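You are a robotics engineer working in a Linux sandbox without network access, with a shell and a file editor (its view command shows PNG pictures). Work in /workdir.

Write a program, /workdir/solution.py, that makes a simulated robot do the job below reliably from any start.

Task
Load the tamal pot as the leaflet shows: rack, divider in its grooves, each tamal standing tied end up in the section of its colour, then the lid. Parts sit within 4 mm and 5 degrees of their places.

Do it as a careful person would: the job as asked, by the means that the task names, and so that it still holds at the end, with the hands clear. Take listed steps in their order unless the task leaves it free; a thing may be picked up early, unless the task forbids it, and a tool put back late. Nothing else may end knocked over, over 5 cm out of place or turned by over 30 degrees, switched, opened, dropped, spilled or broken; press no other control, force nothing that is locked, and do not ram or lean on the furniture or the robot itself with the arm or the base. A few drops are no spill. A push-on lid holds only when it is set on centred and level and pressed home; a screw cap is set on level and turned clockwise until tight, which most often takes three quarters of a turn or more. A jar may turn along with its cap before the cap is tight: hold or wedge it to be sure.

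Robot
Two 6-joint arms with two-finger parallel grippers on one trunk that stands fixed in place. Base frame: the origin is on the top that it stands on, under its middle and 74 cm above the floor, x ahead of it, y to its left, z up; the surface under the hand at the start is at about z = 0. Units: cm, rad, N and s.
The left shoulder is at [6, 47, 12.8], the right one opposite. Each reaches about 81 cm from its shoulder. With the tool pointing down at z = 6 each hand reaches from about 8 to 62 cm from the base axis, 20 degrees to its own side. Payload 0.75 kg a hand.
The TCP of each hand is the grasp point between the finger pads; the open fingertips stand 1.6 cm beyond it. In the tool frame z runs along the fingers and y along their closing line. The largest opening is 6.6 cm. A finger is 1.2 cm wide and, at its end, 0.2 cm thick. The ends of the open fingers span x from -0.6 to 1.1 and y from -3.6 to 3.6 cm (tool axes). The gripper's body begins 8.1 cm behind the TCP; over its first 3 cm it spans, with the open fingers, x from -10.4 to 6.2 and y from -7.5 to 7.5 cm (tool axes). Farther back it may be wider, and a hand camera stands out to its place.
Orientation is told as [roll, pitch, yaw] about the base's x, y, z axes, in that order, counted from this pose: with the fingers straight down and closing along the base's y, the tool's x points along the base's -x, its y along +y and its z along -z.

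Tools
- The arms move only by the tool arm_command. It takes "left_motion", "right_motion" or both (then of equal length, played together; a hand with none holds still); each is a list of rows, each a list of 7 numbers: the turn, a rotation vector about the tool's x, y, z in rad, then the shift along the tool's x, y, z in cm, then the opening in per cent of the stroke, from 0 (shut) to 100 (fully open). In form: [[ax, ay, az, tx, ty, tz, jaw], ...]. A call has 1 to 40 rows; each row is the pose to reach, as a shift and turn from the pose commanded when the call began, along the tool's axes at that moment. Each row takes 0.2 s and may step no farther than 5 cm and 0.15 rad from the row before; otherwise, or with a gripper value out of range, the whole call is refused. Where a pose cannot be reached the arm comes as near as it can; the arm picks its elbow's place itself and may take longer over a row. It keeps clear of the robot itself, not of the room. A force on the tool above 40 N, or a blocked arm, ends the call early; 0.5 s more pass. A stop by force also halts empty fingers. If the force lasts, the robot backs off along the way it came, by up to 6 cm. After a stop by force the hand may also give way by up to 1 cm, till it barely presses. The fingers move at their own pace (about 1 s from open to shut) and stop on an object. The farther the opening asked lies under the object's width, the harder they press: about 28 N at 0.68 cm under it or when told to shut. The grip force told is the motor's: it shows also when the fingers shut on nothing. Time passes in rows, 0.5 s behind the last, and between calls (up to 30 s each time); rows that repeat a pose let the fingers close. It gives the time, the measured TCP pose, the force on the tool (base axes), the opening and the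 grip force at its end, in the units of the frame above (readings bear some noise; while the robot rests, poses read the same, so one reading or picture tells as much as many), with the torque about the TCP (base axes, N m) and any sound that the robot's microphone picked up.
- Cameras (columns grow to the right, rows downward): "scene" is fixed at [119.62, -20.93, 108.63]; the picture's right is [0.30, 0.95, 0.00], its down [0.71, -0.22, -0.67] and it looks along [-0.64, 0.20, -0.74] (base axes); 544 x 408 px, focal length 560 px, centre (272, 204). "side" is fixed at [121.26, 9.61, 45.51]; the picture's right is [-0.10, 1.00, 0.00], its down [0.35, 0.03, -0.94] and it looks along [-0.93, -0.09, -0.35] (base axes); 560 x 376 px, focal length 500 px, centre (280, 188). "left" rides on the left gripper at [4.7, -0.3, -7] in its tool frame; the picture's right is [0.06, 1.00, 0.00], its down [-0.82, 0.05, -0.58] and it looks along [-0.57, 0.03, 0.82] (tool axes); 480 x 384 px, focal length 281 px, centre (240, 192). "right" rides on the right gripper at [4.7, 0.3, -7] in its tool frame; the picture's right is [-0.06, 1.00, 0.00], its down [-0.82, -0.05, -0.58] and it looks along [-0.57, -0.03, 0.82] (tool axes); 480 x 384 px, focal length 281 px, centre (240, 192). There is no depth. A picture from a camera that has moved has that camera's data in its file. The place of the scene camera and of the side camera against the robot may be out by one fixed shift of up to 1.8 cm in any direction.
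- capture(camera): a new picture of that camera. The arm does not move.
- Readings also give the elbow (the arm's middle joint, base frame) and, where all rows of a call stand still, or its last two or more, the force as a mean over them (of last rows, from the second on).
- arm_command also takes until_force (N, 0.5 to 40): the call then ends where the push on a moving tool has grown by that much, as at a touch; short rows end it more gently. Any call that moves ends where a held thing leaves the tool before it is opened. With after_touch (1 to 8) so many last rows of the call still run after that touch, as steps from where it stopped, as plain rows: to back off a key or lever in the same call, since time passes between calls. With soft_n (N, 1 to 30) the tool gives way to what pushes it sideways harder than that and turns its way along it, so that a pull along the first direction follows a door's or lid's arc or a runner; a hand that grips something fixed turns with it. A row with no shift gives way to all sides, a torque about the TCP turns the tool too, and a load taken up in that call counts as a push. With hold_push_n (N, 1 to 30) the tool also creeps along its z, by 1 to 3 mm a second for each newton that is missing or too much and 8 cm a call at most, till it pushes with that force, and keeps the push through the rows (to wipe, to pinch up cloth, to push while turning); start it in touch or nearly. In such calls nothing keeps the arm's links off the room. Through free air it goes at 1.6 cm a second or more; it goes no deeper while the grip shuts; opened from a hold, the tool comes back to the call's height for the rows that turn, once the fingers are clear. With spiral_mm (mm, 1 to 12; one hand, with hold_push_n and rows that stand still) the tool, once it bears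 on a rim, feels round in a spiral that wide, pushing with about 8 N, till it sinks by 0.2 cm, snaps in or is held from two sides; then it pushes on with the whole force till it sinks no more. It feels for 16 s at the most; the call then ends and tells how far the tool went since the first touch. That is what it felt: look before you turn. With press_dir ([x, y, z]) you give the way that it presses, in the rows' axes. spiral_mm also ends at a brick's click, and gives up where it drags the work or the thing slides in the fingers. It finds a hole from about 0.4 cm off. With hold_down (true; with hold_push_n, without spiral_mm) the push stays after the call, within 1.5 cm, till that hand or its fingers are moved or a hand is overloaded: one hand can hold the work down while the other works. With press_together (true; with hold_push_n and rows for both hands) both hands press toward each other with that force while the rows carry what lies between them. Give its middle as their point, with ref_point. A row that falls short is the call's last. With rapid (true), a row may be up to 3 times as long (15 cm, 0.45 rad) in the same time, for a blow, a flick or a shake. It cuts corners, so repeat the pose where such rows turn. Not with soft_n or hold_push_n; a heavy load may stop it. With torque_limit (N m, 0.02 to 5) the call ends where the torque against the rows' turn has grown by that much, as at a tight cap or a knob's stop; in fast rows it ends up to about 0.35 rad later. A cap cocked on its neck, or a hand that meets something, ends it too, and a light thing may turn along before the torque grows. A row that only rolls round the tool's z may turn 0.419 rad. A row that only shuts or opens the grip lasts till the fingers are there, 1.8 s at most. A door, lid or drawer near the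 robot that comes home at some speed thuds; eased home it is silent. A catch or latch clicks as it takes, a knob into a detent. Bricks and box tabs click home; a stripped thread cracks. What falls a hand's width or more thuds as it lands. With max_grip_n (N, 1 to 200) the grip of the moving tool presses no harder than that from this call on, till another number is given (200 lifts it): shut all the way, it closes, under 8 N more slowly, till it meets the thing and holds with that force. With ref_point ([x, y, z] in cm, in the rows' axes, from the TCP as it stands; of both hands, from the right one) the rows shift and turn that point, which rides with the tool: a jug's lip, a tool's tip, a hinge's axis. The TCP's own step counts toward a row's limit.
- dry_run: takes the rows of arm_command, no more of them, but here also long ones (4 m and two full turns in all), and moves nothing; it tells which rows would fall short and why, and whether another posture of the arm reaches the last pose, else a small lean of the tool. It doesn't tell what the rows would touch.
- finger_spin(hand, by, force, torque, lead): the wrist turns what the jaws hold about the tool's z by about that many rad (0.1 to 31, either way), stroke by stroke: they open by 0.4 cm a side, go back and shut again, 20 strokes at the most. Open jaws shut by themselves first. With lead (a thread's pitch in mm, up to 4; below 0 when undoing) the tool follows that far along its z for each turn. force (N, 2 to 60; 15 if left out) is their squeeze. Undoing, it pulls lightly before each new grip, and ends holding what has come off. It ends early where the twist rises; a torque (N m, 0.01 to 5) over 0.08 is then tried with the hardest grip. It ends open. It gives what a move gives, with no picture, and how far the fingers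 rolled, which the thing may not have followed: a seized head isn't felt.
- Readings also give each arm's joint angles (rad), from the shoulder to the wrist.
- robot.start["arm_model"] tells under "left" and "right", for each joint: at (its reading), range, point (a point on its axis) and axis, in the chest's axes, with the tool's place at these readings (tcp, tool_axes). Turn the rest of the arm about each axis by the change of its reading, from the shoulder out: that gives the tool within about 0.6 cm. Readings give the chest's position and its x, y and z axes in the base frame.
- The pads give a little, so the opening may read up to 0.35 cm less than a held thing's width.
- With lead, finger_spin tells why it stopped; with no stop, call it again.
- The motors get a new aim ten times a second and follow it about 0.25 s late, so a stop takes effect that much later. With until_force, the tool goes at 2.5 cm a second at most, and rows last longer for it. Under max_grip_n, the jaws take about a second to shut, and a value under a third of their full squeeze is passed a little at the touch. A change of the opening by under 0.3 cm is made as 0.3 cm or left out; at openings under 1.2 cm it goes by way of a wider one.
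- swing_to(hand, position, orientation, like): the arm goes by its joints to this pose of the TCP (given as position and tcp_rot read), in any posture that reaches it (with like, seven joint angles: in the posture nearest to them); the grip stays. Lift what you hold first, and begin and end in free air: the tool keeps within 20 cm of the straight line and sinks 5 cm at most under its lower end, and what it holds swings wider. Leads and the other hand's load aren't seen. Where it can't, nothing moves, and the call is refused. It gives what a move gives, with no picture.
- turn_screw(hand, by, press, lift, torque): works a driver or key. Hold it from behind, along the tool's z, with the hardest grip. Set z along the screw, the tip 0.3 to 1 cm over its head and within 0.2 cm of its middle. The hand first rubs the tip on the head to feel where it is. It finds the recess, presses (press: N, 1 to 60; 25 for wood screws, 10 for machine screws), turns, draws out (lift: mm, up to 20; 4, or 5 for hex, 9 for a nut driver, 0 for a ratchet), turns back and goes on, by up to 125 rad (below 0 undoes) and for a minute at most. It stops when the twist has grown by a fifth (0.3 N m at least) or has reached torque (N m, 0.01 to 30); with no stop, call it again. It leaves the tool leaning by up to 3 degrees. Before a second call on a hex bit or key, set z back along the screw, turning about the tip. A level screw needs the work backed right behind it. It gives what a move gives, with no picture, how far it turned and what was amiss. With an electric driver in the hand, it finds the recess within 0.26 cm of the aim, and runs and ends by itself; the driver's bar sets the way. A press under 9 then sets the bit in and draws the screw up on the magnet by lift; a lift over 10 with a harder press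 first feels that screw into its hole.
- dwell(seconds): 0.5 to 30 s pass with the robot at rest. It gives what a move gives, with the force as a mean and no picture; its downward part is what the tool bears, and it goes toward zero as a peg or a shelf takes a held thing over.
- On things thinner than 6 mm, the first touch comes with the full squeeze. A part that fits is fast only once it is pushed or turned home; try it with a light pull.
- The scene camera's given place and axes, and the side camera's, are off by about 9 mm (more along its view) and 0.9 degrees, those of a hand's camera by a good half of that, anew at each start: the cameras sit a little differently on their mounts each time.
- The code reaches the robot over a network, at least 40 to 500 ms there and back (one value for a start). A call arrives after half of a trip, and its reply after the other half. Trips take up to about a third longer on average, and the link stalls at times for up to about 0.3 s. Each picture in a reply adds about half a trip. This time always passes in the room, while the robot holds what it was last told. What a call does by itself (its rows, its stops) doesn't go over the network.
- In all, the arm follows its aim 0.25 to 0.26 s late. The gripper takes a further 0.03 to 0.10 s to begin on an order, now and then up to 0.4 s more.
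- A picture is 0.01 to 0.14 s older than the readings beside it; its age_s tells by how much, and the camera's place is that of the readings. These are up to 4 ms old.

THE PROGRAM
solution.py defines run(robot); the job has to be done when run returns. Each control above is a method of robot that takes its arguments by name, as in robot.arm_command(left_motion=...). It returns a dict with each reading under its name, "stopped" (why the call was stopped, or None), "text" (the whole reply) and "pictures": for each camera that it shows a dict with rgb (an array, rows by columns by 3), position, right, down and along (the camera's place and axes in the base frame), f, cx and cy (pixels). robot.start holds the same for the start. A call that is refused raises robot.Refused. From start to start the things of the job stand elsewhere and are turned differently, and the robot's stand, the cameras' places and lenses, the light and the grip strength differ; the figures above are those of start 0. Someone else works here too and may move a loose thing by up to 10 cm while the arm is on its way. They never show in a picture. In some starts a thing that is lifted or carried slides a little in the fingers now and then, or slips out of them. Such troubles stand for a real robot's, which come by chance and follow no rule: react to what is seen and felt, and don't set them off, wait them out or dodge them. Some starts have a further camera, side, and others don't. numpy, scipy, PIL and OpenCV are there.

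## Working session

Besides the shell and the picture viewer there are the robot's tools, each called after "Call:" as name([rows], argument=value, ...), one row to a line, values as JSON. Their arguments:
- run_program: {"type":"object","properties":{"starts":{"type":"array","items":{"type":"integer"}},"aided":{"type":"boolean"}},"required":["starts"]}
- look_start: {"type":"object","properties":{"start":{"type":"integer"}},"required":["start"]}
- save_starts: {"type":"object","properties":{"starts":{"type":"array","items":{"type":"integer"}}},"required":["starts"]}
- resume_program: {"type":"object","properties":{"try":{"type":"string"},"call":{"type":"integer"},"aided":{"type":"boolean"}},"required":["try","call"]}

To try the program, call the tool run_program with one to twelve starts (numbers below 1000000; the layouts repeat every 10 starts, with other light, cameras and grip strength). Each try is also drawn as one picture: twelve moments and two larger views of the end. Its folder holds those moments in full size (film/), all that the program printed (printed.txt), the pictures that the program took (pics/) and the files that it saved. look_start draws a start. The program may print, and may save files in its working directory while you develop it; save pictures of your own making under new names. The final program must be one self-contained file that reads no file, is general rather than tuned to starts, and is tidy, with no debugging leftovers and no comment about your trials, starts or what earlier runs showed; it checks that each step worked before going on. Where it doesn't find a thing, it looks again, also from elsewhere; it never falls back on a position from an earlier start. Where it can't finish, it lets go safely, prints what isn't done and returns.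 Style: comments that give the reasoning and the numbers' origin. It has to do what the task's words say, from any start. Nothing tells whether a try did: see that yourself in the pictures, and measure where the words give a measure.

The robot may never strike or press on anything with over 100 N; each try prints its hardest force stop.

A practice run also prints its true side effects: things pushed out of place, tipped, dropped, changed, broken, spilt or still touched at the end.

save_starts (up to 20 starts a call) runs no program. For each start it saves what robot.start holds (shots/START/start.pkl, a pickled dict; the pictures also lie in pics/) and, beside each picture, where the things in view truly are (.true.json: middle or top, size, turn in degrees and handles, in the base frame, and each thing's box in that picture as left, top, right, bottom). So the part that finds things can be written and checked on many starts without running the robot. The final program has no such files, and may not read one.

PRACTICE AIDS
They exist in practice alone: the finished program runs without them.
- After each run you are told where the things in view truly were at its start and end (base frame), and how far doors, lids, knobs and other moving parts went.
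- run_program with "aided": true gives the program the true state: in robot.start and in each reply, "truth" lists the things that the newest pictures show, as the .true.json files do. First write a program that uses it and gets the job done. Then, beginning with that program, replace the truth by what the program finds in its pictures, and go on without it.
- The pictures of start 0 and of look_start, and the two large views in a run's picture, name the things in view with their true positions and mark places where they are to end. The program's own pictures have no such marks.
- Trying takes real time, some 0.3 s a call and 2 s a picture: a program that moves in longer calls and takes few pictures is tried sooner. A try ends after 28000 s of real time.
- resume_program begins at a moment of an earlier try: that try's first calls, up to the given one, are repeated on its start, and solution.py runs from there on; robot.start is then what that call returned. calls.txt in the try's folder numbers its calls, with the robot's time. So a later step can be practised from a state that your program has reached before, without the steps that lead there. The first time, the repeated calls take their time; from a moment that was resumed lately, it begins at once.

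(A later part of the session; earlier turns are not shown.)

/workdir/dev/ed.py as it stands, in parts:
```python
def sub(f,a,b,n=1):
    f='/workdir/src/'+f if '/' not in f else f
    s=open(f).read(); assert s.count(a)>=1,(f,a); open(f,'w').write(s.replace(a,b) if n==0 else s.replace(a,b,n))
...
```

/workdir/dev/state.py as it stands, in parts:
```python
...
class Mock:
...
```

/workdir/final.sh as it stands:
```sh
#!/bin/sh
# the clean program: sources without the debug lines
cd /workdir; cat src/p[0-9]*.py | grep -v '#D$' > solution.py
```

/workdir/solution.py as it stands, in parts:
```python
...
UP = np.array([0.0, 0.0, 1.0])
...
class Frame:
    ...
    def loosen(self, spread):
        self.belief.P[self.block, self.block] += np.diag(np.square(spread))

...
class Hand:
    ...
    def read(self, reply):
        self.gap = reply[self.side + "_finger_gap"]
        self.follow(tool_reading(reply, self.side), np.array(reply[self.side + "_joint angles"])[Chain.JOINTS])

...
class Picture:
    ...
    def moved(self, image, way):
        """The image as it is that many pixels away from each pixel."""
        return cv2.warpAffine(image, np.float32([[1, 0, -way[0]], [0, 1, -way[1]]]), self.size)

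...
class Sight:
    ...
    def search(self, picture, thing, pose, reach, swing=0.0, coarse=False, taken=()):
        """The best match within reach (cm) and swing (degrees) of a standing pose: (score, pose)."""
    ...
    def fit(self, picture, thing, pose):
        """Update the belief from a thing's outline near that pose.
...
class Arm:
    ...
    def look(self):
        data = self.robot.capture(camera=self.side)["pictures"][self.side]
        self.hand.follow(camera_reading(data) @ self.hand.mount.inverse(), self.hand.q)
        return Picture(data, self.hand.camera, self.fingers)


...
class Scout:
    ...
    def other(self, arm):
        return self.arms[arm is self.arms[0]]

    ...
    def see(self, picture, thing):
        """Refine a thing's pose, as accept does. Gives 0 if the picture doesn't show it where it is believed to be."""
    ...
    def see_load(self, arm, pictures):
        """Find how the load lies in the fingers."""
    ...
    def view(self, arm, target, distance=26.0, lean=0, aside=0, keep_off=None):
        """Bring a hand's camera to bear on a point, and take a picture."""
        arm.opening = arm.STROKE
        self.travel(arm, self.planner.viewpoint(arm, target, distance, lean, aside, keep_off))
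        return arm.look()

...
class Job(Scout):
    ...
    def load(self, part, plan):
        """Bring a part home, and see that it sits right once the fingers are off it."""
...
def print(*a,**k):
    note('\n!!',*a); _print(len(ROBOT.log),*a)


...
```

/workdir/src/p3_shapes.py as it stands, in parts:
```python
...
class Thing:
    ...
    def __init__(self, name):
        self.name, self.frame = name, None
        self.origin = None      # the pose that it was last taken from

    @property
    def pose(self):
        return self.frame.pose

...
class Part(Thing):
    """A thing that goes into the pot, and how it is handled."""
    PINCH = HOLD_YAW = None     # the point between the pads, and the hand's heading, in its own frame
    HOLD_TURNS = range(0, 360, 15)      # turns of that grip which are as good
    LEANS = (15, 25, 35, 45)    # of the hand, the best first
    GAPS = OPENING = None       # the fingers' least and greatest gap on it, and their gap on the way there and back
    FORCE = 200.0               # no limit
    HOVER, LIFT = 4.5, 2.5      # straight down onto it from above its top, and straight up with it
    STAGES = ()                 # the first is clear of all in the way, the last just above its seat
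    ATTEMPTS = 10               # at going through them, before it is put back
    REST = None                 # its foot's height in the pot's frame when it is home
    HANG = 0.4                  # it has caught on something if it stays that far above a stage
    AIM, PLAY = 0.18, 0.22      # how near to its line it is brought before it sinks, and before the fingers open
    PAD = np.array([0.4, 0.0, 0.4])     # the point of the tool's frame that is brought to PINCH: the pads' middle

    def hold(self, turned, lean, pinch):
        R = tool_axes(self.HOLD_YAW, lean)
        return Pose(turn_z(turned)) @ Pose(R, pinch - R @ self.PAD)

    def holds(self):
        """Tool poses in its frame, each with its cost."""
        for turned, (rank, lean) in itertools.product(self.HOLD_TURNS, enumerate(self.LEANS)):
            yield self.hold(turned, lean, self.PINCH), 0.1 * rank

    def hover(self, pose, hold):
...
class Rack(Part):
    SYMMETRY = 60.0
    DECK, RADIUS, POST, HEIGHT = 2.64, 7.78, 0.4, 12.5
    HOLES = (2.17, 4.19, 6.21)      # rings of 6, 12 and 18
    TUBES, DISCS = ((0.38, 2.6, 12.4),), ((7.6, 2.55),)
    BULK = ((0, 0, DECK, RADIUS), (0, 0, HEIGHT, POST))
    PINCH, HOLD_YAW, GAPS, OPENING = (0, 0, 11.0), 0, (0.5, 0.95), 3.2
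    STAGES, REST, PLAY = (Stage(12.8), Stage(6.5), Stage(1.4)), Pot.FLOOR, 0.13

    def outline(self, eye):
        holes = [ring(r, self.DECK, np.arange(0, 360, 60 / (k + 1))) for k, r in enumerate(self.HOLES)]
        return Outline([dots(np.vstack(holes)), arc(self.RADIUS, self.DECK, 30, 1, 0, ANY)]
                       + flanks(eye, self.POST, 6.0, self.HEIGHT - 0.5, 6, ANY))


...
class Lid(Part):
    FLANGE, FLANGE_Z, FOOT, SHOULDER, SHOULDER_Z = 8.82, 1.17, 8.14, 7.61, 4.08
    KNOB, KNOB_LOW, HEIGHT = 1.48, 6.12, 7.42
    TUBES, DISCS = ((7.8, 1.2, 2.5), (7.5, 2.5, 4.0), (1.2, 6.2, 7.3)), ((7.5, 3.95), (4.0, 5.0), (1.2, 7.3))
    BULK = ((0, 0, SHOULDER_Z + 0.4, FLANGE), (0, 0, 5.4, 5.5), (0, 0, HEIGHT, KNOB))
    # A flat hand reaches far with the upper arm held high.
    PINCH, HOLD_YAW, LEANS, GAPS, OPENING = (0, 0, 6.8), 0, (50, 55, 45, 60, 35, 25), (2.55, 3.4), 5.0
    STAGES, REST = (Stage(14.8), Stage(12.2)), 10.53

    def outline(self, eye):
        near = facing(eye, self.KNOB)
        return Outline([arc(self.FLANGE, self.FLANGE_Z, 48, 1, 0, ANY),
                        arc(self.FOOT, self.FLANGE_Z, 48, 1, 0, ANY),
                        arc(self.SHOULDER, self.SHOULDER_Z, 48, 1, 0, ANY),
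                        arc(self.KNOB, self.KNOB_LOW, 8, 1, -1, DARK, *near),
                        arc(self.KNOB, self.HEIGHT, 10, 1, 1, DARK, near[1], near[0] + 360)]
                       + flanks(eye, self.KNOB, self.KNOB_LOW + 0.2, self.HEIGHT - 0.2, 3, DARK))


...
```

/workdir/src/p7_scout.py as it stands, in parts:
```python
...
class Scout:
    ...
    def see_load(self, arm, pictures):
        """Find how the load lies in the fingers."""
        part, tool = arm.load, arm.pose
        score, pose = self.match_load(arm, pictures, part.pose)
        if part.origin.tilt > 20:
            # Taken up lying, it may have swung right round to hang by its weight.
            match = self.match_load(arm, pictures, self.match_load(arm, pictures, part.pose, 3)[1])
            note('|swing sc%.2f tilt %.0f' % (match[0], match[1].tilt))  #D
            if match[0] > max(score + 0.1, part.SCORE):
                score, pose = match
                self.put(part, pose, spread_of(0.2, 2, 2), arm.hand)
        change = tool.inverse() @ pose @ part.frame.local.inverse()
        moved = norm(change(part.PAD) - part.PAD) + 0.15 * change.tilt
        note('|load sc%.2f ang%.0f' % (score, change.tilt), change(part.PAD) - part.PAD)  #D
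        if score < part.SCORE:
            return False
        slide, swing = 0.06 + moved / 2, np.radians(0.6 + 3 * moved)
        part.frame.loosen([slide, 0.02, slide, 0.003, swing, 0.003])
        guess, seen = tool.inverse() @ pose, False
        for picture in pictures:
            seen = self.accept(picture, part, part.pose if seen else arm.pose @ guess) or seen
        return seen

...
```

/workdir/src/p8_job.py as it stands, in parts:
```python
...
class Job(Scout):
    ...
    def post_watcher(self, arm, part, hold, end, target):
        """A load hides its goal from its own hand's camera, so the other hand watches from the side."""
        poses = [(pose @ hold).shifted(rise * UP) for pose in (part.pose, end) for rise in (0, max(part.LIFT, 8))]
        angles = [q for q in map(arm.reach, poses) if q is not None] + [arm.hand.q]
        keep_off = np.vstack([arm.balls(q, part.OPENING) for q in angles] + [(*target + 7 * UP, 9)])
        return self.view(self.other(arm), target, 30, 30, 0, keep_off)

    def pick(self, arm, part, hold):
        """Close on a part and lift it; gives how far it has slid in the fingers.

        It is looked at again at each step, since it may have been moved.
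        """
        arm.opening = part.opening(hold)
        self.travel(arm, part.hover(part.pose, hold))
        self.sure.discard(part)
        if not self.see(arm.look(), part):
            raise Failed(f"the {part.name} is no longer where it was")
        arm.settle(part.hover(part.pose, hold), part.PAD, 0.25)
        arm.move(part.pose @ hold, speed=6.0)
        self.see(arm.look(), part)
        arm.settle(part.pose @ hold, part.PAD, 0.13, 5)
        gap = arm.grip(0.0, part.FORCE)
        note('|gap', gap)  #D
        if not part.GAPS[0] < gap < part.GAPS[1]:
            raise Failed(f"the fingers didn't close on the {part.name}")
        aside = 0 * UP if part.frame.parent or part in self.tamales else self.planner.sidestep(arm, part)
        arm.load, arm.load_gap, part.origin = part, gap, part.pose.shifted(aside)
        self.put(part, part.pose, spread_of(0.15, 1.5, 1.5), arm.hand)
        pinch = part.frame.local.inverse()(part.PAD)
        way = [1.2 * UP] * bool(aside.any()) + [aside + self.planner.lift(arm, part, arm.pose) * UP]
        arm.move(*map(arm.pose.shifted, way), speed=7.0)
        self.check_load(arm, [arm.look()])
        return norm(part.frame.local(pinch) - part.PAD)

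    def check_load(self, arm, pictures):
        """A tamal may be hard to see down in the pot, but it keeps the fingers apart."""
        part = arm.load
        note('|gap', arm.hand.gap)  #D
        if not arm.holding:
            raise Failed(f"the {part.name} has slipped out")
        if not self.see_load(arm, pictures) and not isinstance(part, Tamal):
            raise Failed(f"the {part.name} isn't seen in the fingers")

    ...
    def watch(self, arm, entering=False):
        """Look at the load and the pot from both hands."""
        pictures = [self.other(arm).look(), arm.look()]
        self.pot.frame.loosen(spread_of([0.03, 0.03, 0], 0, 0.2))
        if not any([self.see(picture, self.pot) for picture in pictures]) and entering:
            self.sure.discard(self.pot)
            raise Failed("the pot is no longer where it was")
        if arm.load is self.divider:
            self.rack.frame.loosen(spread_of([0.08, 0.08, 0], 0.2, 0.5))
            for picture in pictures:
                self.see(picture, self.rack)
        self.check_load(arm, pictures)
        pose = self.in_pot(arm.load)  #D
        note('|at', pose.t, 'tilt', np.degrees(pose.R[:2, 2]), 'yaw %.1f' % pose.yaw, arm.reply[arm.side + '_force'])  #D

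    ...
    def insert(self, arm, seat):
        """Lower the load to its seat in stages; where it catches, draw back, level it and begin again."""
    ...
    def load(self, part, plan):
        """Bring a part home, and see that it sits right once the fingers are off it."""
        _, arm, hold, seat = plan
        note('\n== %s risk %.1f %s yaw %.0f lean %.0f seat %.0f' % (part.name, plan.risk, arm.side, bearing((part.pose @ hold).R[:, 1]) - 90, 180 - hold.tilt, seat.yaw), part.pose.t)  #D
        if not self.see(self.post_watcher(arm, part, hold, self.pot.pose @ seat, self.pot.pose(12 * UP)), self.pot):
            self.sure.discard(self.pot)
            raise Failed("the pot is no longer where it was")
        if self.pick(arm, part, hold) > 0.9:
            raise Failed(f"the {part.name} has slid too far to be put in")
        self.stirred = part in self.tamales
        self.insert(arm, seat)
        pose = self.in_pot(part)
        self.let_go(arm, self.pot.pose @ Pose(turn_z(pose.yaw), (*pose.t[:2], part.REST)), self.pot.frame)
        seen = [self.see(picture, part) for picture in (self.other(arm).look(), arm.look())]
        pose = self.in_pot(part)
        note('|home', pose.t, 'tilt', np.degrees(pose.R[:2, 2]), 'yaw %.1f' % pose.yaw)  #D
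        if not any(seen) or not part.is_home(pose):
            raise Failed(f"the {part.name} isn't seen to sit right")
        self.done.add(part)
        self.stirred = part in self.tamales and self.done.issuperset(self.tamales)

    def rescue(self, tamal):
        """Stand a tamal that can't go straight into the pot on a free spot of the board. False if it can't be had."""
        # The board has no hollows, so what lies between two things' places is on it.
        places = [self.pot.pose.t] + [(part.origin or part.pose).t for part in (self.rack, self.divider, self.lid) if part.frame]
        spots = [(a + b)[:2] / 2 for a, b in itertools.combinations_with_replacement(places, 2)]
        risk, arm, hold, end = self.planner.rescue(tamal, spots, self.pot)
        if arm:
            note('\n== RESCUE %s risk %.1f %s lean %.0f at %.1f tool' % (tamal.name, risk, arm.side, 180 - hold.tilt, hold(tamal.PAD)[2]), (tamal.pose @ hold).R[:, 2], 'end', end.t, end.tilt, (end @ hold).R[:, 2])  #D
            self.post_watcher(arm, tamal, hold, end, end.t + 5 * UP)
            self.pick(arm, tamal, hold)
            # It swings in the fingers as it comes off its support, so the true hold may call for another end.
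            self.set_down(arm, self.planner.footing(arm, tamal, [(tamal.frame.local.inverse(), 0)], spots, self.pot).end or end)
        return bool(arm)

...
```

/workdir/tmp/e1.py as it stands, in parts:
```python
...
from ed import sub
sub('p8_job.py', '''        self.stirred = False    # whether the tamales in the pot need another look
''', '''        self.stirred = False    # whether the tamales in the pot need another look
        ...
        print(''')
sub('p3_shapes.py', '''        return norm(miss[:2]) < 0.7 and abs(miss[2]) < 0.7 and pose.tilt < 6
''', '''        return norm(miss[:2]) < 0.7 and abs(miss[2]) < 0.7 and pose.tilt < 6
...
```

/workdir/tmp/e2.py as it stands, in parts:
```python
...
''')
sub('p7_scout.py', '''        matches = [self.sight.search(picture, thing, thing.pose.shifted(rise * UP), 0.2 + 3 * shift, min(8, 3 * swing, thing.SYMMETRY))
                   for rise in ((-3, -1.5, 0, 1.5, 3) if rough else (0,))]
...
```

View /workdir/tmp/m.png

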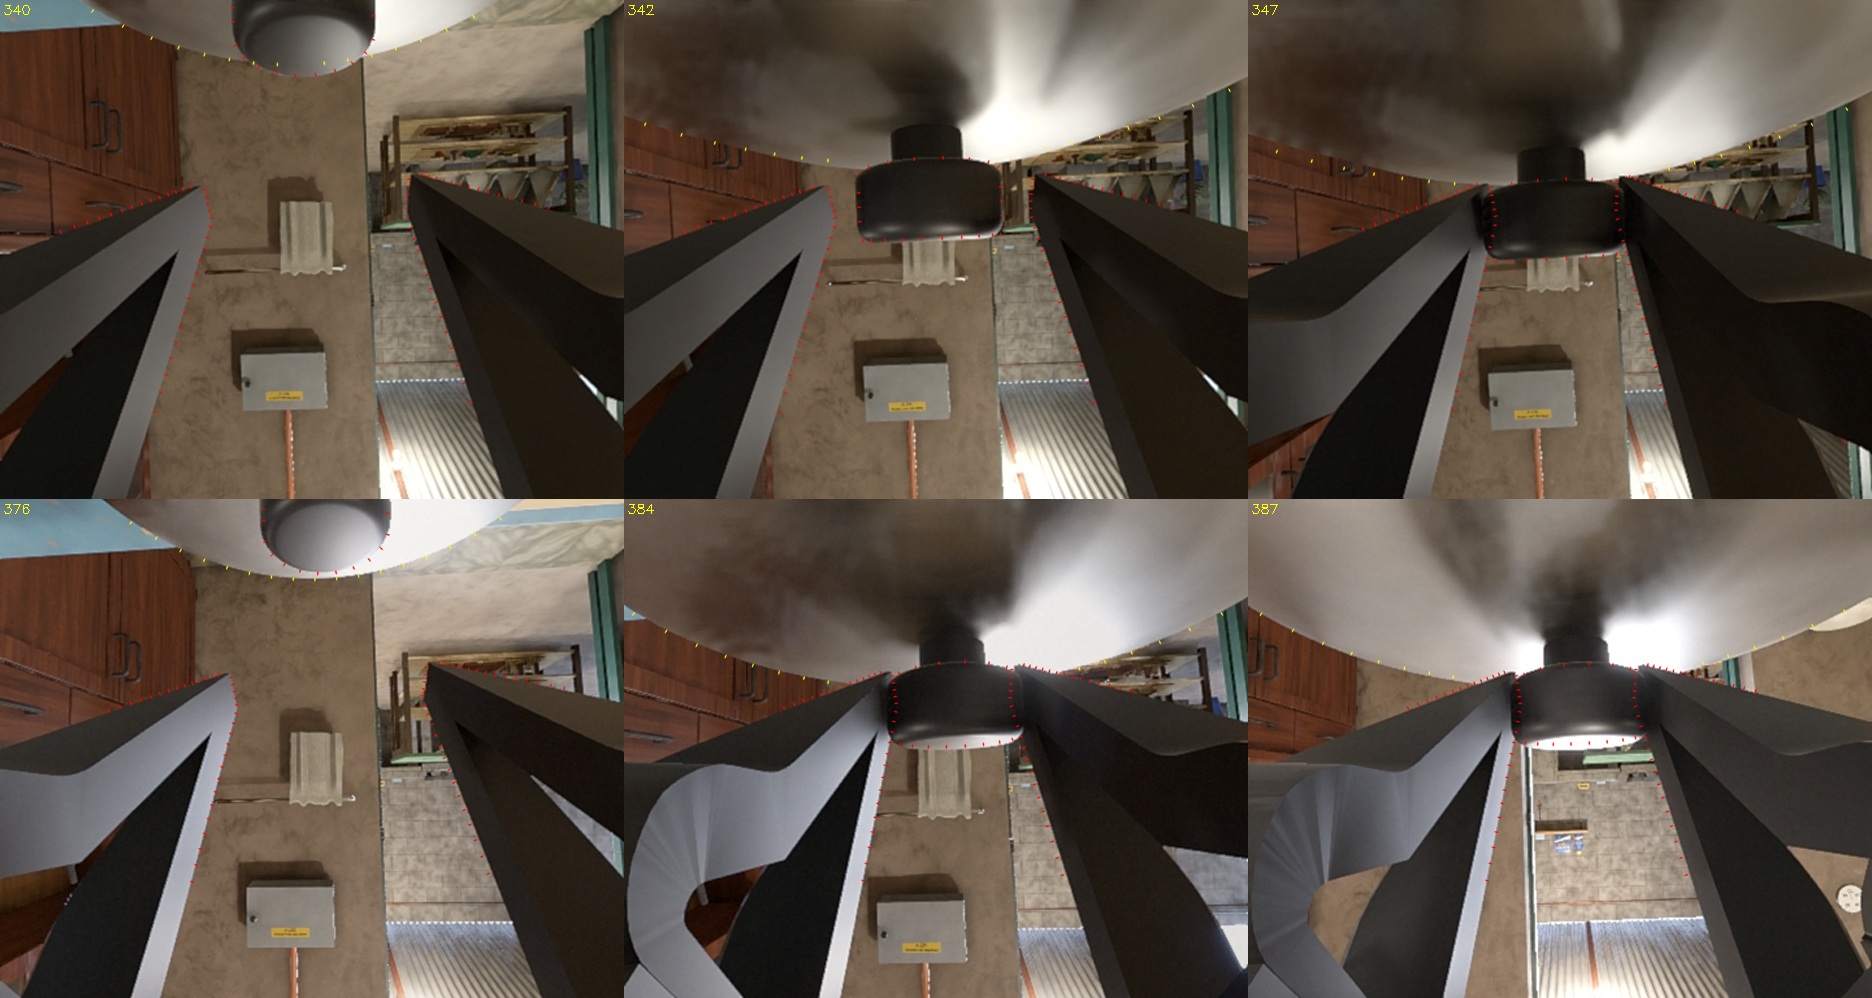

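```bash
cd /workdir && cat > tmp/e3.py <<'EOF'
import sys; sys.path.insert(0,'dev')
from ed import sub
sub('p3_shapes.py', '''    TUBES, DISCS = ((7.8, 1.2, 2.5), (7.5, 2.5, 4.0), (1.2, 6.2, 7.3)), ((7.5, 3.95), (4.0, 5.0), (1.2, 7.3))
''', '''    TUBES = ((8.0, 0.1, 1.1), (7.8, 1.2, 2.5), (7.5, 2.5, 4.0), (1.2, 6.2, 7.3))
    DISCS = ((8.7, 1.1), (7.5, 3.95), (4.0, 5.0), (1.2, 7.3))
''')
sub('p3_shapes.py', '''    # A flat hand reaches far with the upper arm held high.
    PINCH, HOLD_YAW, LEANS, GAPS, OPENING = (0, 0, 6.8), 0, (50, 55, 45, 60, 35, 25), (2.55, 3.4), 5.0
''', '''    # A flat hand reaches far with the upper arm held high; it has to hover low to keep the knob in view.
    PINCH, HOLD_YAW, LEANS, HOVER = (0, 0, 6.8), 0, (50, 55, 45, 60, 35, 25), 3.0
    GAPS, OPENING = (2.55, 3.4), 5.0
''')
sub('p3_shapes.py', '''        self.origin = None      # the pose that it was last taken from
''', '''        self.origin = None      # the pose that it was last taken from
        self.tries = 0          # at loading it; one that has failed isn't repeated quite alike
''')
sub('p3_shapes.py', '''            yield self.hold(turned, lean, self.PINCH), 0.1 * rank
''', '''            yield self.hold(turned, lean, self.PINCH), 0.1 * ((rank - self.tries) % len(self.LEANS))
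''')
sub('p8_job.py', '''        return self.view(self.other(arm), target, 30, 30, 0, keep_off)
''', '''        return self.view(self.other(arm), target, 30, 30, (0, 20, -20)[part.tries % 3], keep_off)
''')
sub('p8_job.py', '''        if not self.see(self.post_watcher(arm, part, hold, self.pot.pose @ seat, self.pot.pose(12 * UP)), self.pot):
''', '''        picture = self.post_watcher(arm, part, hold, self.pot.pose @ seat, self.pot.pose(12 * UP))
        part.tries += 1
        if not self.see(picture, self.pot):
''')
sub('p8_job.py', '''        self.check_load(arm, [arm.look()])
''', '''        # Fingers that hold a thin part read much as empty ones.
        self.check_load(arm, [arm.look()], must_show=gap < 1)
''')
sub('p8_job.py', '''    def check_load(self, arm, pictures):
        """A tamal may be hard to see down in the pot, but it keeps the fingers apart."""
''', '''    def check_load(self, arm, pictures, must_show):
''')
sub('p8_job.py', '''        if not self.see_load(arm, pictures) and not isinstance(part, Tamal):
''', '''        if not self.see_load(arm, pictures) and must_show:
''')
sub('p8_job.py', '''        if not any([self.see(picture, self.pot) for picture in pictures]) and entering:
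            self.sure.discard(self.pot)
''', '''        seen = [self.see(picture, self.pot) for picture in pictures]
        # The lid may hide too much of it for a fit. Even so it scores 0.5 in its place, and under 0.4 if moved.
        if entering and not any(seen) and self.sight.search(pictures[0], self.pot, self.pot.pose, 0.4)[0] < 0.43:
            self.sure.discard(self.pot)
''')
sub('p8_job.py', '''        self.check_load(arm, pictures)
''', '''        # A tamal may be hard to see down in the pot, but it keeps the fingers apart.
        self.check_load(arm, pictures, must_show=not isinstance(arm.load, Tamal))
''')
EOF
python3 tmp/e3.py && ./mk.sh && python3 -c "import ast;ast.parse(open('solution.py').read())"; export OPENBLAS_NUM_THREADS=1; python3 dev/replay.py 038_start133 solution.py > tmp/rp.txt 2>&1; awk '/== lid/{f=1} f' tmp/rp.txt | cut -c1-220; awk '/== lid/{f=1} f' runs/038_start133/notes.txt | cut -c1-220; grep -n "disc lid" tmp/rp.txt runs/038_start133/notes.txt | grep -o "disc lid.\{60\}"
```

```text
== lid risk 1.1 right yaw 30 lean 50 seat 136 [ 63.35 -17.18   1.2 ]
337 |see d0.42 sc0.66  pot sh0.73 su1.7 
339 |see d0.33 sc0.52  lid sh0.79 su1.4 
341 
TROUBLE 
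!! Beginning anew: the right arm was left short of its aim.341 Beginning anew: the right arm was left short of its aim.
== lid risk 1.1 right yaw 30 lean 50 seat 136 [ 63.35 -17.18   1.2 ]
337 |see d0.42 sc0.66  pot sh0.73 su1.7 
339 |see d0.33 sc0.52  lid sh0.79 su1.4 
342 |see d0.12 sc0.48  lid sh0.58 su1.5 
344 |gap 3.07
346 |gap 3.07 |load sc0.48 ang1 [-0.05  0.    0.36] lid sh0.55 su0.5 
349 |see d0.08 sc0.42  pot sh0.61 su3.8  |see d0.31 sc0.00 pot NO |gap 3.07 |load sc0.52 ang1 [ 0.  0. -0.] lid sh0.79 su1.5  lid sh0.59 su0.9  |at [ 0.12 -0.02 14.54] tilt [-0.69  0.72] yaw 135.4 [-0.1, -1.3, -3.0]
350 |to [ 0.   0.  12.2]
353 |see d0.07 sc0.43  pot sh0.45 su1.0  |see d0.14 sc0.00 pot NO |gap 3.07 |load sc0.55 ang0 [ 0. -0.  0.] lid sh0.75 su0.8  lid sh0.61 su0.7  |at [-0.12  0.03 12.41] tilt [0.06 0.18] yaw 135.9 [0.3, -1.0, -1.6]
354 |land [-0.12 -0.02  0.18]
355 |land [ 0.03 -0.05  0.06]
357 |see d0.06 sc0.51  pot sh0.62 su0.6  |see d0.12 sc0.00 pot NO |gap 3.07 |load sc0.57 ang0 [ 0. -0.  0.] lid sh0.84 su0.3  lid sh0.64 su0.4  |at [-0.05 -0.06 10.64] tilt [0.07 0.05] yaw 135.9 [0.8, -0.2, -1.2]
361 |see d0.23 sc0.67  lid sh0.90 su0.8  |see d0.14 sc0.54  lid sh0.78 su1.0  |home [-0.06 -0.1  10.44] tilt [0.15 0.35] yaw 136.0
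363 
!! The pot is loaded and closed. 
!! calls 363 cpu 115
disc lid sc0.76 [ 64.47 -17.43] lid sh0.96 su0.5  |disc leaflet sc0.
disc lid sc0.76 [ 64.47 -17.43] lid sh0.96 su0.5  |disc leaflet sc0.
```

```bash
cd /workdir && grep -l "rack sh0.79 su6.8" runs/03*/notes.txt; grep -l "rack sh0.82 su6.3" runs/03*/notes.txt; cat > tmp/su.py <<'EOF'
import sys,pickle,numpy as np
sys.path.insert(0,'/workdir/dev'); from state import End,Refused,Mock
run=sys.argv[1]; D=pickle.load(open(run+'/log.pkl','rb')); src=run+'/solution.py'
G={}; exec(compile(open(src).read().split('# ---- development wrapper')[0],src,'exec'),G)
of=G['Sight'].fit
def fit(s,pic,thing,pose):
    x0,P0=s.belief.x.copy(),s.belief.P.copy()
    sh,su=of(s,pic,thing,pose)
    if thing.name=='rack' and thing.frame.parent:
        d=s.belief.x-x0; b=thing.frame.block
        print(len(M.log),'sh%.2f su%.1f'%(sh,su),'own',d[b][:3],np.degrees(d[b][3:]),'sig',np.sqrt(np.diag(P0))[b][:3],np.degrees(np.sqrt(np.diag(P0))[b][3:]))
        for a in s.arms:
            h=a.hand; z=d/np.sqrt(np.diag(P0))
            print('    ',a.side,'rest z',z[h.rest],'cam',z[h.camera.block])
    return sh,su
G['Sight'].fit=fit
G['_print']=lambda *a,**k:None
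M=G['ROBOT']=Mock(D,int(sys.argv[2]),lambda:None)
try: G['run'](M)
except End: pass
EOF
export OPENBLAS_NUM_THREADS=1; python3 tmp/su.py $(dirname $(grep -l "rack sh0.79 su6.8" runs/03*/notes.txt)) 56
```

```text
runs/038_start116/notes.txt
runs/038_start3/notes.txt
44 sh0.91 su1.0 own [-0.07 -0.11  0.06] [ 0.18 -0.92  0.09] sig [0.23 0.15 0.23] [1.51 1.97 1.51]
     left rest z [-0. -0. -0.  0.  0.  0.] cam [ 0.  0. -0.  0.  0.  0.]
     right rest z [-0.    0.01  0.    0.01 -0.01  0.01] cam [-0.07 -0.07 -0.07 -0.11  0.1  -0.03]
47 sh0.79 su6.8 own [-0.02  0.01  0.55] [0.75 0.38 0.29] sig [0.49 0.03 0.49] [0.26 3.16 0.23]
     left rest z [ 0.08  0.5  -0.28  0.16  0.02  0.89] cam [-0.29 -0.12 -0.04 -0.14  0.27 -0.08]
     right rest z [ 0.9   0.19  0.07 -0.05  0.14  1.97] cam [ 0.3   0.31  0.    0.34 -0.29  0.24]
47 sh0.92 su7.2 own [ 0.1  -0.05 -0.33] [ 0.05 -0.3   1.01] sig [0.23 0.03 0.15] [0.22 0.46 0.22]
     left rest z [ 0.02  0.21 -0.09 -0.09 -0.03 -0.32] cam [-0.03  0.12  0.03  0.13  0.01  0.09]
     right rest z [ 0.69  1.23  0.13  0.01 -0.63 -1.16] cam [-0.08 -0.09 -0.07 -0.11  0.1  -0.07]
51 sh0.78 su1.3 own [-0.01  0.01 -0.05] [0.06 0.04 0.2 ] sig [0.18 0.04 0.14] [0.28 0.96 0.28]
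     left rest z [ 0.03  0.06  0.03 -0.01 -0.04  0.04] cam [-0.02 -0.03  0.   -0.03  0.01 -0.02]
     right rest z [-0.05 -0.05  0.02  0.02 -0.02  0.18] cam [ 0.03  0.12 -0.    0.13 -0.02  0.09]
51 sh0.92 su5.9 own [ 0.07 -0.06 -0.04] [ 0.11 -0.43  0.83] sig [0.05 0.03 0.04] [0.23 0.26 0.24]
     left rest z [ 0.03  0.17  0.03 -0.09 -0.1  -0.33] cam [ 0.03  0.06  0.05  0.07 -0.05  0.04]
     right rest z [ 0.64  0.63 -0.67  0.04  0.27 -0.81] cam [-0.21 -0.02  0.02 -0.04  0.2  -0.01]
55 sh0.87 su0.4 own [-0.01 -0.    0.  ] [-0.05  0.08  0.01] sig [0.07 0.03 0.07] [0.24 0.63 0.23]
     left rest z [ 0.    0.    0.01  0.   -0.01 -0.  ] cam [ 0. -0.  0. -0. -0. -0.]
     right rest z [-0.04  0.02 -0.01  0.03 -0.02 -0.01] cam [ 0.   -0.01  0.01 -0.01 -0.   -0.01]
55 sh0.93 su1.5 own [ 0.01 -0.   -0.02] [ 0.03 -0.27  0.04] sig [0.05 0.03 0.04] [0.22 0.31 0.21]
     left rest z [ 0.02  0.01  0.04 -0.01 -0.03 -0.03] cam [ 0.   -0.01  0.   -0.01 -0.   -0.01]
     right rest z [-0.05  0.18 -0.17  0.09 -0.01 -0.09] cam [-0.03 -0.03  0.05 -0.04  0.01 -0.02]
```

```bash
cd /workdir && cat > tmp/e4.py <<'EOF'
import sys; sys.path.insert(0,'dev')
from ed import sub
sub('p3_shapes.py', '''    FORCE = 200.0               # no limit
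''', '''    FORCE = 200.0               # no limit
    WOBBLE = 0.2                # how far it may turn against the pads' faces from one look to the next
''')
sub('p3_shapes.py', '''    PINCH, HOLD_YAW, GAPS, OPENING = (0, 0, 11.0), 0, (0.5, 0.95), 3.2
''', '''    PINCH, HOLD_YAW, GAPS, OPENING, WOBBLE = (0, 0, 11.0), 0, (0.5, 0.95), 3.2, 0.5
''')
sub('p7_scout.py', '''        slide, swing = 0.06 + moved / 2, np.radians(0.6 + 3 * moved)
        part.frame.loosen([slide, 0.02, slide, 0.003, swing, 0.003])
''', '''        slide, swing = 0.06 + moved / 2, 0.6 + 3 * moved
        part.frame.loosen(np.r_[slide, 0.02, slide, np.radians([part.WOBBLE, swing, part.WOBBLE])])
''')
EOF
python3 tmp/e4.py && sed -i 's/WOBBLE = 0.2  /WOBBLE = 0.17 /' src/p3_shapes.py && grep -n WOBBLE src/*.py && ./mk.sh && export OPENBLAS_NUM_THREADS=1; cat > tmp/rr.py <<'EOF'
import sys; sys.path.insert(0,'dev'); import state
state.get(sys.argv[1],int(sys.argv[2]),'solution.py',quiet=False)
EOF
python3 tmp/rr.py 038_start116 62 2>&1 | awk '/== rack/{f=1} f' | cut -c1-230
```

```text
src/p3_shapes.py:135:    WOBBLE = 0.17               # how far it may turn against the pads' faces from one look to the next
src/p3_shapes.py:203:    PINCH, HOLD_YAW, GAPS, OPENING, WOBBLE = (0, 0, 11.0), 0, (0.5, 0.95), 3.2, 0.5
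src/p7_scout.py:129:        part.frame.loosen(np.r_[slide, 0.02, slide, np.radians([part.WOBBLE, swing, part.WOBBLE])])
== rack risk 0.3 right yaw 60 lean 25 seat 151 [ 42.29 -17.96   1.2 ]
34 |see d0.38 sc0.74  pot sh0.91 su1.5 
36 |see d0.26 sc0.59  rack sh0.91 su3.3 
39 |see d0.11 sc0.66  rack sh0.91 su2.5 
42 |gap 0.69
44 |gap 0.69 |load sc0.61 ang0 [-0.14 -0.    0.17] rack sh0.91 su1.0 
47 |see d0.08 sc0.54  pot sh0.72 su1.9  |see d0.30 sc0.00 pot NO |gap 0.69 |load sc0.59 ang1 [ 0.28 -0.    0.64] rack sh0.78 su4.8  rack sh0.85 su3.6  |at [-0.   -0.51 12.03] tilt [-0.18 -0.29] yaw 148.9 [1.2, 2.7, 0.3]
49 
TROUBLE 
!! Beginning anew: the right arm was left short of its aim.49 Beginning anew: the right arm was left short of its aim.
```

```bash
cd /workdir && cp -r src tmp/src_v39 && ./final.sh && python3 -c "import ast;ast.parse(open('solution.py').read())" && grep -nE "note\(|\.reply|truth|#D|open\(|pickle" solution.py; awk 'length>130 {print FNR": "length}' solution.py; wc -l solution.py; cat > tmp/unused.py <<'EOF'
import ast,re,collections
s=open('solution.py').read(); t=ast.parse(s)
names=collections.Counter(re.findall(r'[A-Za-z_][A-Za-z_0-9]*',s))
for n in ast.walk(t):
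    if isinstance(n,(ast.FunctionDef,ast.ClassDef)) and names[n.name]<2: print('unused def',n.name)
    if isinstance(n,ast.Name) and isinstance(n.ctx,ast.Store) and names[n.id]<2: print('unused name',n.id,n.lineno)
    if isinstance(n,ast.Attribute) and isinstance(n.ctx,ast.Store) and names[n.attr]<2: print('unused attr',n.attr,n.lineno)
for f in ast.walk(t):
    if isinstance(f,ast.FunctionDef):
        st={x.id for x in ast.walk(f) if isinstance(x,ast.Name) and isinstance(x.ctx,ast.Store)}|{a.arg for a in f.args.args}
        ld={x.id for x in ast.walk(f) if isinstance(x,ast.Name) and isinstance(x.ctx,ast.Load)}
        u=st-ld-{'_','self'}
        if u: print(f.name,f.lineno,u)
EOF
python3 tmp/unused.py; rm -rf runs/037_*
```

```text
2193 solution.py
unused def run
unused def __matmul__
unused def __call__
sunk 392 {'pose'}
opening 465 {'hold'}
seats 468 {'hold'}
seats 534 {'hold', 'yaw'}
seats 622 {'yaw'}
outline 704 {'eye'}
rescue 2076 {'risk'}
```

```bash
cd /workdir && python3 - <<'EOF'
import sys; sys.path.insert(0,'dev')
from ed import sub
sub('p8_job.py','''        risk, arm, hold, end = self.planner.rescue(tamal, spots, self.pot)
''','''        _, arm, hold, end = self.planner.rescue(tamal, spots, self.pot)
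''')
sub('p8_job.py','''(tamal.name, risk, arm.side,''','''(tamal.name, _, arm.side,''')
EOF
./final.sh && python3 -c "import ast;ast.parse(open('solution.py').read())" && cp solution.py tmp/final_v39.py && md5sum solution.py
```

```text
906de1aa3ee39082382d049857cf9fb2  solution.py
```

Call:
run_program(starts=[46,47,48,49,50,51])

```text
start 46: the program ran to its end; ended at 731 s after 361 calls; force stops 0; side effects: none; picture: runs/039_start46/film.png
truly, at the start (base frame, cm): steaming rack middle [42.8, -18.0, 7.5], turned 135.0 degrees; pot divider middle [50.2, 3.2, 5.8], turned -165.0 degrees; green tamal middle [13.4, 19.1, 6.4], turned 135.0 degrees; green tamal middle [22.6, 19.8, 6.4], turned 135.0 degrees; green tamal middle [4.2, 18.4, 6.4], turned 135.0 degrees; red tamal middle [14.1, 28.3, 6.4], turned 135.0 degrees; red tamal middle [12.7, 9.9, 6.4], turned 135.0 degrees; red tamal middle [17.7, 14.8, 6.4], turned 135.0 degrees; pink tamal middle [18.4, 24.0, 6.4], turned 135.0 degrees; pink tamal middle [9.2, 23.3, 6.4], turned 135.0 degrees; pink tamal middle [8.5, 14.1, 6.4], turned 135.0 degrees; domed lid middle [62.8, -16.8, 5.0], turned 135.0 degrees; tamal pot middle [27.9, -1.1, 7.0], turned 135.0 degrees; tamal work board middle [36.4, -0.4, 1.5], turned 135.0 degrees; leaflet middle [15.1, -27.8, 13.3], turned 146.0 degrees
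truly, at the end (base frame, cm): steaming rack middle [28.0, -1.1, 7.9], turned 135.0 degrees; pot divider middle [25.9, -0.6, 8.8], turned -105.0 degrees; green tamal middle [22.3, -2.0, 9.4], turned -135.0 degrees; green tamal middle [27.1, -6.7, 9.4], turned -135.0 degrees; green tamal middle [25.2, -3.9, 9.4], turned 45.0 degrees; red tamal middle [31.8, -2.0, 9.4], turned 165.0 degrees; red tamal middle [33.5, 0.8, 9.4], turned 170.0 degrees; red tamal middle [31.4, -5.7, 9.4], turned 165.0 degrees; pink tamal middle [29.9, 4.2, 9.4], turned -76.0 degrees; pink tamal middle [26.9, 2.6, 9.4], turned -76.0 degrees; pink tamal middle [23.6, 2.3, 9.4], turned 107.0 degrees; domed lid middle [27.8, -1.2, 15.6], turned 135.0 degrees; leaflet middle [15.1, -27.8, 13.3], turned 146.0 degrees; tamal pot middle [27.9, -1.2, 7.0], turned 135.0 degrees; tamal work board middle [36.4, -0.4, 1.5], turned 135.0 degrees
The pot is loaded and closed.

start 47: the program ran to its end; ended at 766 s after 389 calls; force stops 0; side effects: none; picture: runs/039_start47/film.png
truly, at the start (base frame, cm): steaming rack middle [42.8, -18.0, 7.5], turned 135.0 degrees; pot divider middle [50.2, 3.2, 5.8], turned -165.0 degrees; green tamal middle [13.4, 19.1, 6.4], turned 135.0 degrees; green tamal middle [22.6, 19.8, 6.4], turned 135.0 degrees; green tamal middle [4.2, 18.4, 6.4], turned 135.0 degrees; red tamal middle [14.1, 28.3, 6.4], turned 135.0 degrees; red tamal middle [12.7, 9.9, 6.4], turned 135.0 degrees; red tamal middle [17.7, 14.8, 6.4], turned 135.0 degrees; pink tamal middle [18.4, 24.0, 6.4], turned 135.0 degrees; pink tamal middle [9.2, 23.3, 6.4], turned 135.0 degrees; pink tamal middle [8.5, 14.1, 6.4], turned 135.0 degrees; domed lid middle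 [62.8, -16.8, 5.0], turned 135.0 degrees; tamal pot middle [27.9, -1.1, 7.0], turned 135.0 degrees; tamal work board middle [36.4, -0.4, 1.5], turned 135.0 degrees; leaflet middle [16.4, -27.0, 13.3], turned 129.0 degrees
truly, at the end (base frame, cm): steaming rack middle [27.9, -1.2, 7.9], turned 134.0 degrees; pot divider middle [29.4, 0.3, 8.8], turned 135.0 degrees; green tamal middle [22.3, -2.0, 9.4], turned -137.0 degrees; green tamal middle [27.0, -7.0, 9.4], turned -136.0 degrees; green tamal middle [25.2, -4.1, 9.4], turned 45.0 degrees; red tamal middle [31.8, -2.2, 9.4], turned 164.0 degrees; red tamal middle [33.3, 0.9, 9.4], turned 164.0 degrees; red tamal middle [31.6, -5.8, 9.4], turned 164.0 degrees; pink tamal middle [30.1, 4.0, 9.4], turned -76.0 degrees; pink tamal middle [26.9, 2.6, 9.4], turned -77.0 degrees; pink tamal middle [23.5, 2.1, 9.4], turned 104.0 degrees; domed lid middle [27.9, -1.2, 15.6], turned -165.0 degrees; leaflet middle [16.4, -27.0, 13.3], turned 129.0 degrees; tamal pot middle [27.9, -1.2, 7.0], turned 135.0 degrees; tamal work board middle [36.4, -0.4, 1.5], turned 135.0 degrees
The pot is loaded and closed.

start 48: the program ran to its end; ended at 690 s after 337 calls; force stops 0; side effects: none; picture: runs/039_start48/film.png
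truly, at the start (base frame, cm): steaming rack middle [42.8, -18.0, 7.5], turned 135.0 degrees; pot divider middle [50.2, 3.2, 5.8], turned -165.0 degrees; green tamal middle [13.4, 19.1, 6.4], turned 135.0 degrees; green tamal middle [22.6, 19.8, 6.4], turned 135.0 degrees; green tamal middle [4.2, 18.4, 6.4], turned 135.0 degrees; red tamal middle [14.1, 28.3, 6.4], turned 135.0 degrees; red tamal middle [12.7, 9.9, 6.4], turned 135.0 degrees; red tamal middle [17.7, 14.8, 6.4], turned 135.0 degrees; pink tamal middle [18.4, 24.0, 6.4], turned 135.0 degrees; pink tamal middle [9.2, 23.3, 6.4], turned 135.0 degrees; pink tamal middle [8.5, 14.1, 6.4], turned 135.0 degrees; domed lid middle [62.8, -16.8, 5.0], turned 135.0 degrees; tamal pot middle [27.9, -1.1, 7.0], turned 135.0 degrees; tamal work board middle [36.4, -0.4, 1.5], turned 135.0 degrees; leaflet middle [14.6, -24.8, 13.3], turned 147.0 degrees
truly, at the end (base frame, cm): steaming rack middle [27.9, -1.2, 7.9], turned 135.0 degrees; pot divider middle [25.8, -0.6, 8.8], turned -105.0 degrees; green tamal middle [22.1, -2.1, 9.4], turned 46.0 degrees; green tamal middle [27.1, -6.8, 9.4], turned -134.0 degrees; green tamal middle [25.0, -4.0, 9.4], turned 46.0 degrees; red tamal middle [31.5, -2.3, 9.4], turned 164.0 degrees; red tamal middle [33.2, 0.9, 9.4], turned 165.0 degrees; red tamal middle [31.1, -5.9, 9.4], turned 165.0 degrees; pink tamal middle [30.0, 4.0, 9.4], turned -74.0 degrees; pink tamal middle [26.9, 2.6, 9.4], turned -75.0 degrees; pink tamal middle [23.3, 2.4, 9.4], turned 105.0 degrees; domed lid middle [27.9, -1.1, 15.6], turned 136.0 degrees; leaflet middle [14.6, -24.8, 13.3], turned 147.0 degrees; tamal pot middle [27.9, -1.2, 7.0], turned 135.0 degrees; tamal work board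 middle [36.4, -0.4, 1.5], turned 135.0 degrees
The pot is loaded and closed.

start 49: the program ran to its end; ended at 745 s after 371 calls; force stops 0; side effects: none; picture: runs/039_start49/film.png
truly, at the start (base frame, cm): steaming rack middle [42.8, -18.0, 7.5], turned 135.0 degrees; pot divider middle [50.2, 3.2, 5.8], turned -165.0 degrees; green tamal middle [13.4, 19.1, 6.4], turned 135.0 degrees; green tamal middle [22.6, 19.8, 6.4], turned 135.0 degrees; green tamal middle [4.2, 18.4, 6.4], turned 135.0 degrees; red tamal middle [14.1, 28.3, 6.4], turned 135.0 degrees; red tamal middle [12.7, 9.9, 6.4], turned 135.0 degrees; red tamal middle [17.7, 14.8, 6.4], turned 135.0 degrees; pink tamal middle [18.4, 24.0, 6.4], turned 135.0 degrees; pink tamal middle [9.2, 23.3, 6.4], turned 135.0 degrees; pink tamal middle [8.5, 14.1, 6.4], turned 135.0 degrees; domed lid middle [62.8, -16.8, 5.0], turned 135.0 degrees; tamal pot middle [27.9, -1.1, 7.0], turned 135.0 degrees; leaflet middle [18.7, -20.8, 13.3], turned 136.0 degrees; tamal work board middle [36.4, -0.4, 1.5], turned 135.0 degrees
truly, at the end (base frame, cm): steaming rack middle [27.9, -1.2, 7.9], turned 135.0 degrees; pot divider middle [25.9, -0.6, 8.8], turned -105.0 degrees; green tamal middle [22.2, -2.3, 9.4], turned 45.0 degrees; green tamal middle [27.1, -7.0, 9.4], turned -135.0 degrees; green tamal middle [25.0, -4.0, 9.4], turned 43.0 degrees; red tamal middle [31.7, -2.3, 9.4], turned 164.0 degrees; red tamal middle [33.4, 0.8, 9.4], turned 165.0 degrees; red tamal middle [31.3, -5.9, 9.4], turned 165.0 degrees; pink tamal middle [30.1, 4.0, 9.4], turned -72.0 degrees; pink tamal middle [26.9, 2.6, 9.4], turned -75.0 degrees; pink tamal middle [23.5, 2.2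, 9.4], turned 105.0 degrees; domed lid middle [28.0, -1.3, 15.6], turned 136.0 degrees; leaflet middle [18.7, -20.8, 13.3], turned 136.0 degrees; tamal pot middle [27.9, -1.2, 7.0], turned 135.0 degrees; tamal work board middle [36.4, -0.4, 1.5], turned 135.0 degrees
Beginning anew: the left arm was stopped in row 10 (left hand): the held thing left the tool.
The pot is loaded and closed.

start 50: the program ran to its end; ended at 1149 s after 512 calls; force stops 0; side effects: none; picture: runs/039_start50/film.png
truly, at the start (base frame, cm): steaming rack middle [42.8, -18.0, 7.5], turned 135.0 degrees; pot divider middle [50.2, 3.2, 5.8], turned -165.0 degrees; green tamal middle [13.4, 19.1, 6.4], turned 135.0 degrees; green tamal middle [22.6, 19.8, 6.4], turned 135.0 degrees; green tamal middle [4.2, 18.4, 6.4], turned 135.0 degrees; red tamal middle [14.1, 28.3, 6.4], turned 135.0 degrees; red tamal middle [12.7, 9.9, 6.4], turned 135.0 degrees; red tamal middle [17.7, 14.8, 6.4], turned 135.0 degrees; pink tamal middle [18.4, 24.0, 6.4], turned 135.0 degrees; pink tamal middle [9.2, 23.3, 6.4], turned 135.0 degrees; pink tamal middle [8.5, 14.1, 6.4], turned 135.0 degrees; domed lid middle [62.8, -16.8, 5.0], turned 135.0 degrees; leaflet middle [19.0, -25.7, 13.3], turned 140.0 degrees; tamal work board middle [36.4, -0.4, 1.5], turned 135.0 degrees; tamal pot middle [27.9, -1.1, 7.0], turned 135.0 degrees
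truly, at the end (base frame, cm): steaming rack middle [27.8, -1.1, 7.9], turned 134.0 degrees; pot divider middle [25.9, -0.5, 8.8], turned -105.0 degrees; green tamal middle [22.1, -2.0, 9.4], turned 45.0 degrees; green tamal middle [27.0, -6.8, 9.4], turned -131.0 degrees; green tamal middle [25.1, -4.2, 9.4], turned 46.0 degrees; red tamal middle [31.6, -2.1, 9.4], turned 165.0 degrees; red tamal middle [33.2, 1.0, 9.4], turned -128.0 degrees; red tamal middle [31.5, -5.8, 9.4], turned 165.0 degrees; pink tamal middle [30.0, 4.0, 9.4], turned -79.0 degrees; pink tamal middle [26.9, 2.5, 9.4], turned -77.0 degrees; pink tamal middle [23.5, 2.2, 9.4], turned 106.0 degrees; domed lid middle [27.8, -1.2, 15.6], turned 136.0 degrees; leaflet middle [19.0, -25.7, 13.3], turned 140.0 degrees; tamal pot middle [27.9, -1.1, 7.0], turned 135.0 degrees; tamal work board middle [36.4, -0.4, 1.5], turned 135.0 degrees
Beginning anew: the left arm was stopped in row 22 (left hand): the held thing left the tool.
Beginning anew: the left arm was stopped in row 9 (left hand): the held thing left the tool.
The pot is loaded and closed.

start 51: the program ran to its end; ended at 732 s after 364 calls; force stops 0; side effects: none; picture: runs/039_start51/film.png
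truly, at the start (base frame, cm): steaming rack middle [42.8, -18.0, 7.5], turned 135.0 degrees; pot divider middle [50.2, 3.2, 5.8], turned -165.0 degrees; green tamal middle [13.4, 19.1, 6.4], turned 135.0 degrees; green tamal middle [22.6, 19.8, 6.4], turned 135.0 degrees; green tamal middle [4.2, 18.4, 6.4], turned 135.0 degrees; red tamal middle [14.1, 28.3, 6.4], turned 135.0 degrees; red tamal middle [12.7, 9.9, 6.4], turned 135.0 degrees; red tamal middle [17.7, 14.8, 6.4], turned 135.0 degrees; pink tamal middle [18.4, 24.0, 6.4], turned 135.0 degrees; pink tamal middle [9.2, 23.3, 6.4], turned 135.0 degrees; pink tamal middle [8.5, 14.1, 6.4], turned 135.0 degrees; domed lid middle [62.8, -16.8, 5.0], turned 135.0 degrees; tamal pot middle [27.9, -1.1, 7.0], turned 135.0 degrees; tamal work board middle [36.4, -0.4, 1.5], turned 135.0 degrees; leaflet middle [20.9, -30.4, 13.3], turned 132.0 degrees
truly, at the end (base frame, cm): steaming rack middle [27.9, -1.1, 7.9], turned 134.0 degrees; pot divider middle [25.8, -0.6, 8.8], turned -105.0 degrees; green tamal middle [22.1, -2.0, 9.4], turned 45.0 degrees; green tamal middle [27.0, -6.8, 9.4], turned -135.0 degrees; green tamal middle [25.0, -4.0, 9.4], turned 45.0 degrees; red tamal middle [31.5, -2.0, 9.4], turned 165.0 degrees; red tamal middle [33.1, 0.9, 9.4], turned 164.0 degrees; red tamal middle [31.2, -5.5, 9.4], turned 165.0 degrees; pink tamal middle [29.8, 4.1, 9.4], turned -75.0 degrees; pink tamal middle [26.8, 2.4, 9.4], turned -76.0 degrees; pink tamal middle [23.3, 2.4, 9.4], turned 105.0 degrees; domed lid middle [27.8, -1.2, 15.6], turned 135.0 degrees; leaflet middle [20.9, -30.4, 13.3], turned 132.0 degrees; tamal pot middle [27.9, -1.2, 7.0], turned 135.0 degrees; tamal work board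 middle [36.4, -0.4, 1.5], turned 135.0 degrees
The pot is loaded and closed.
```

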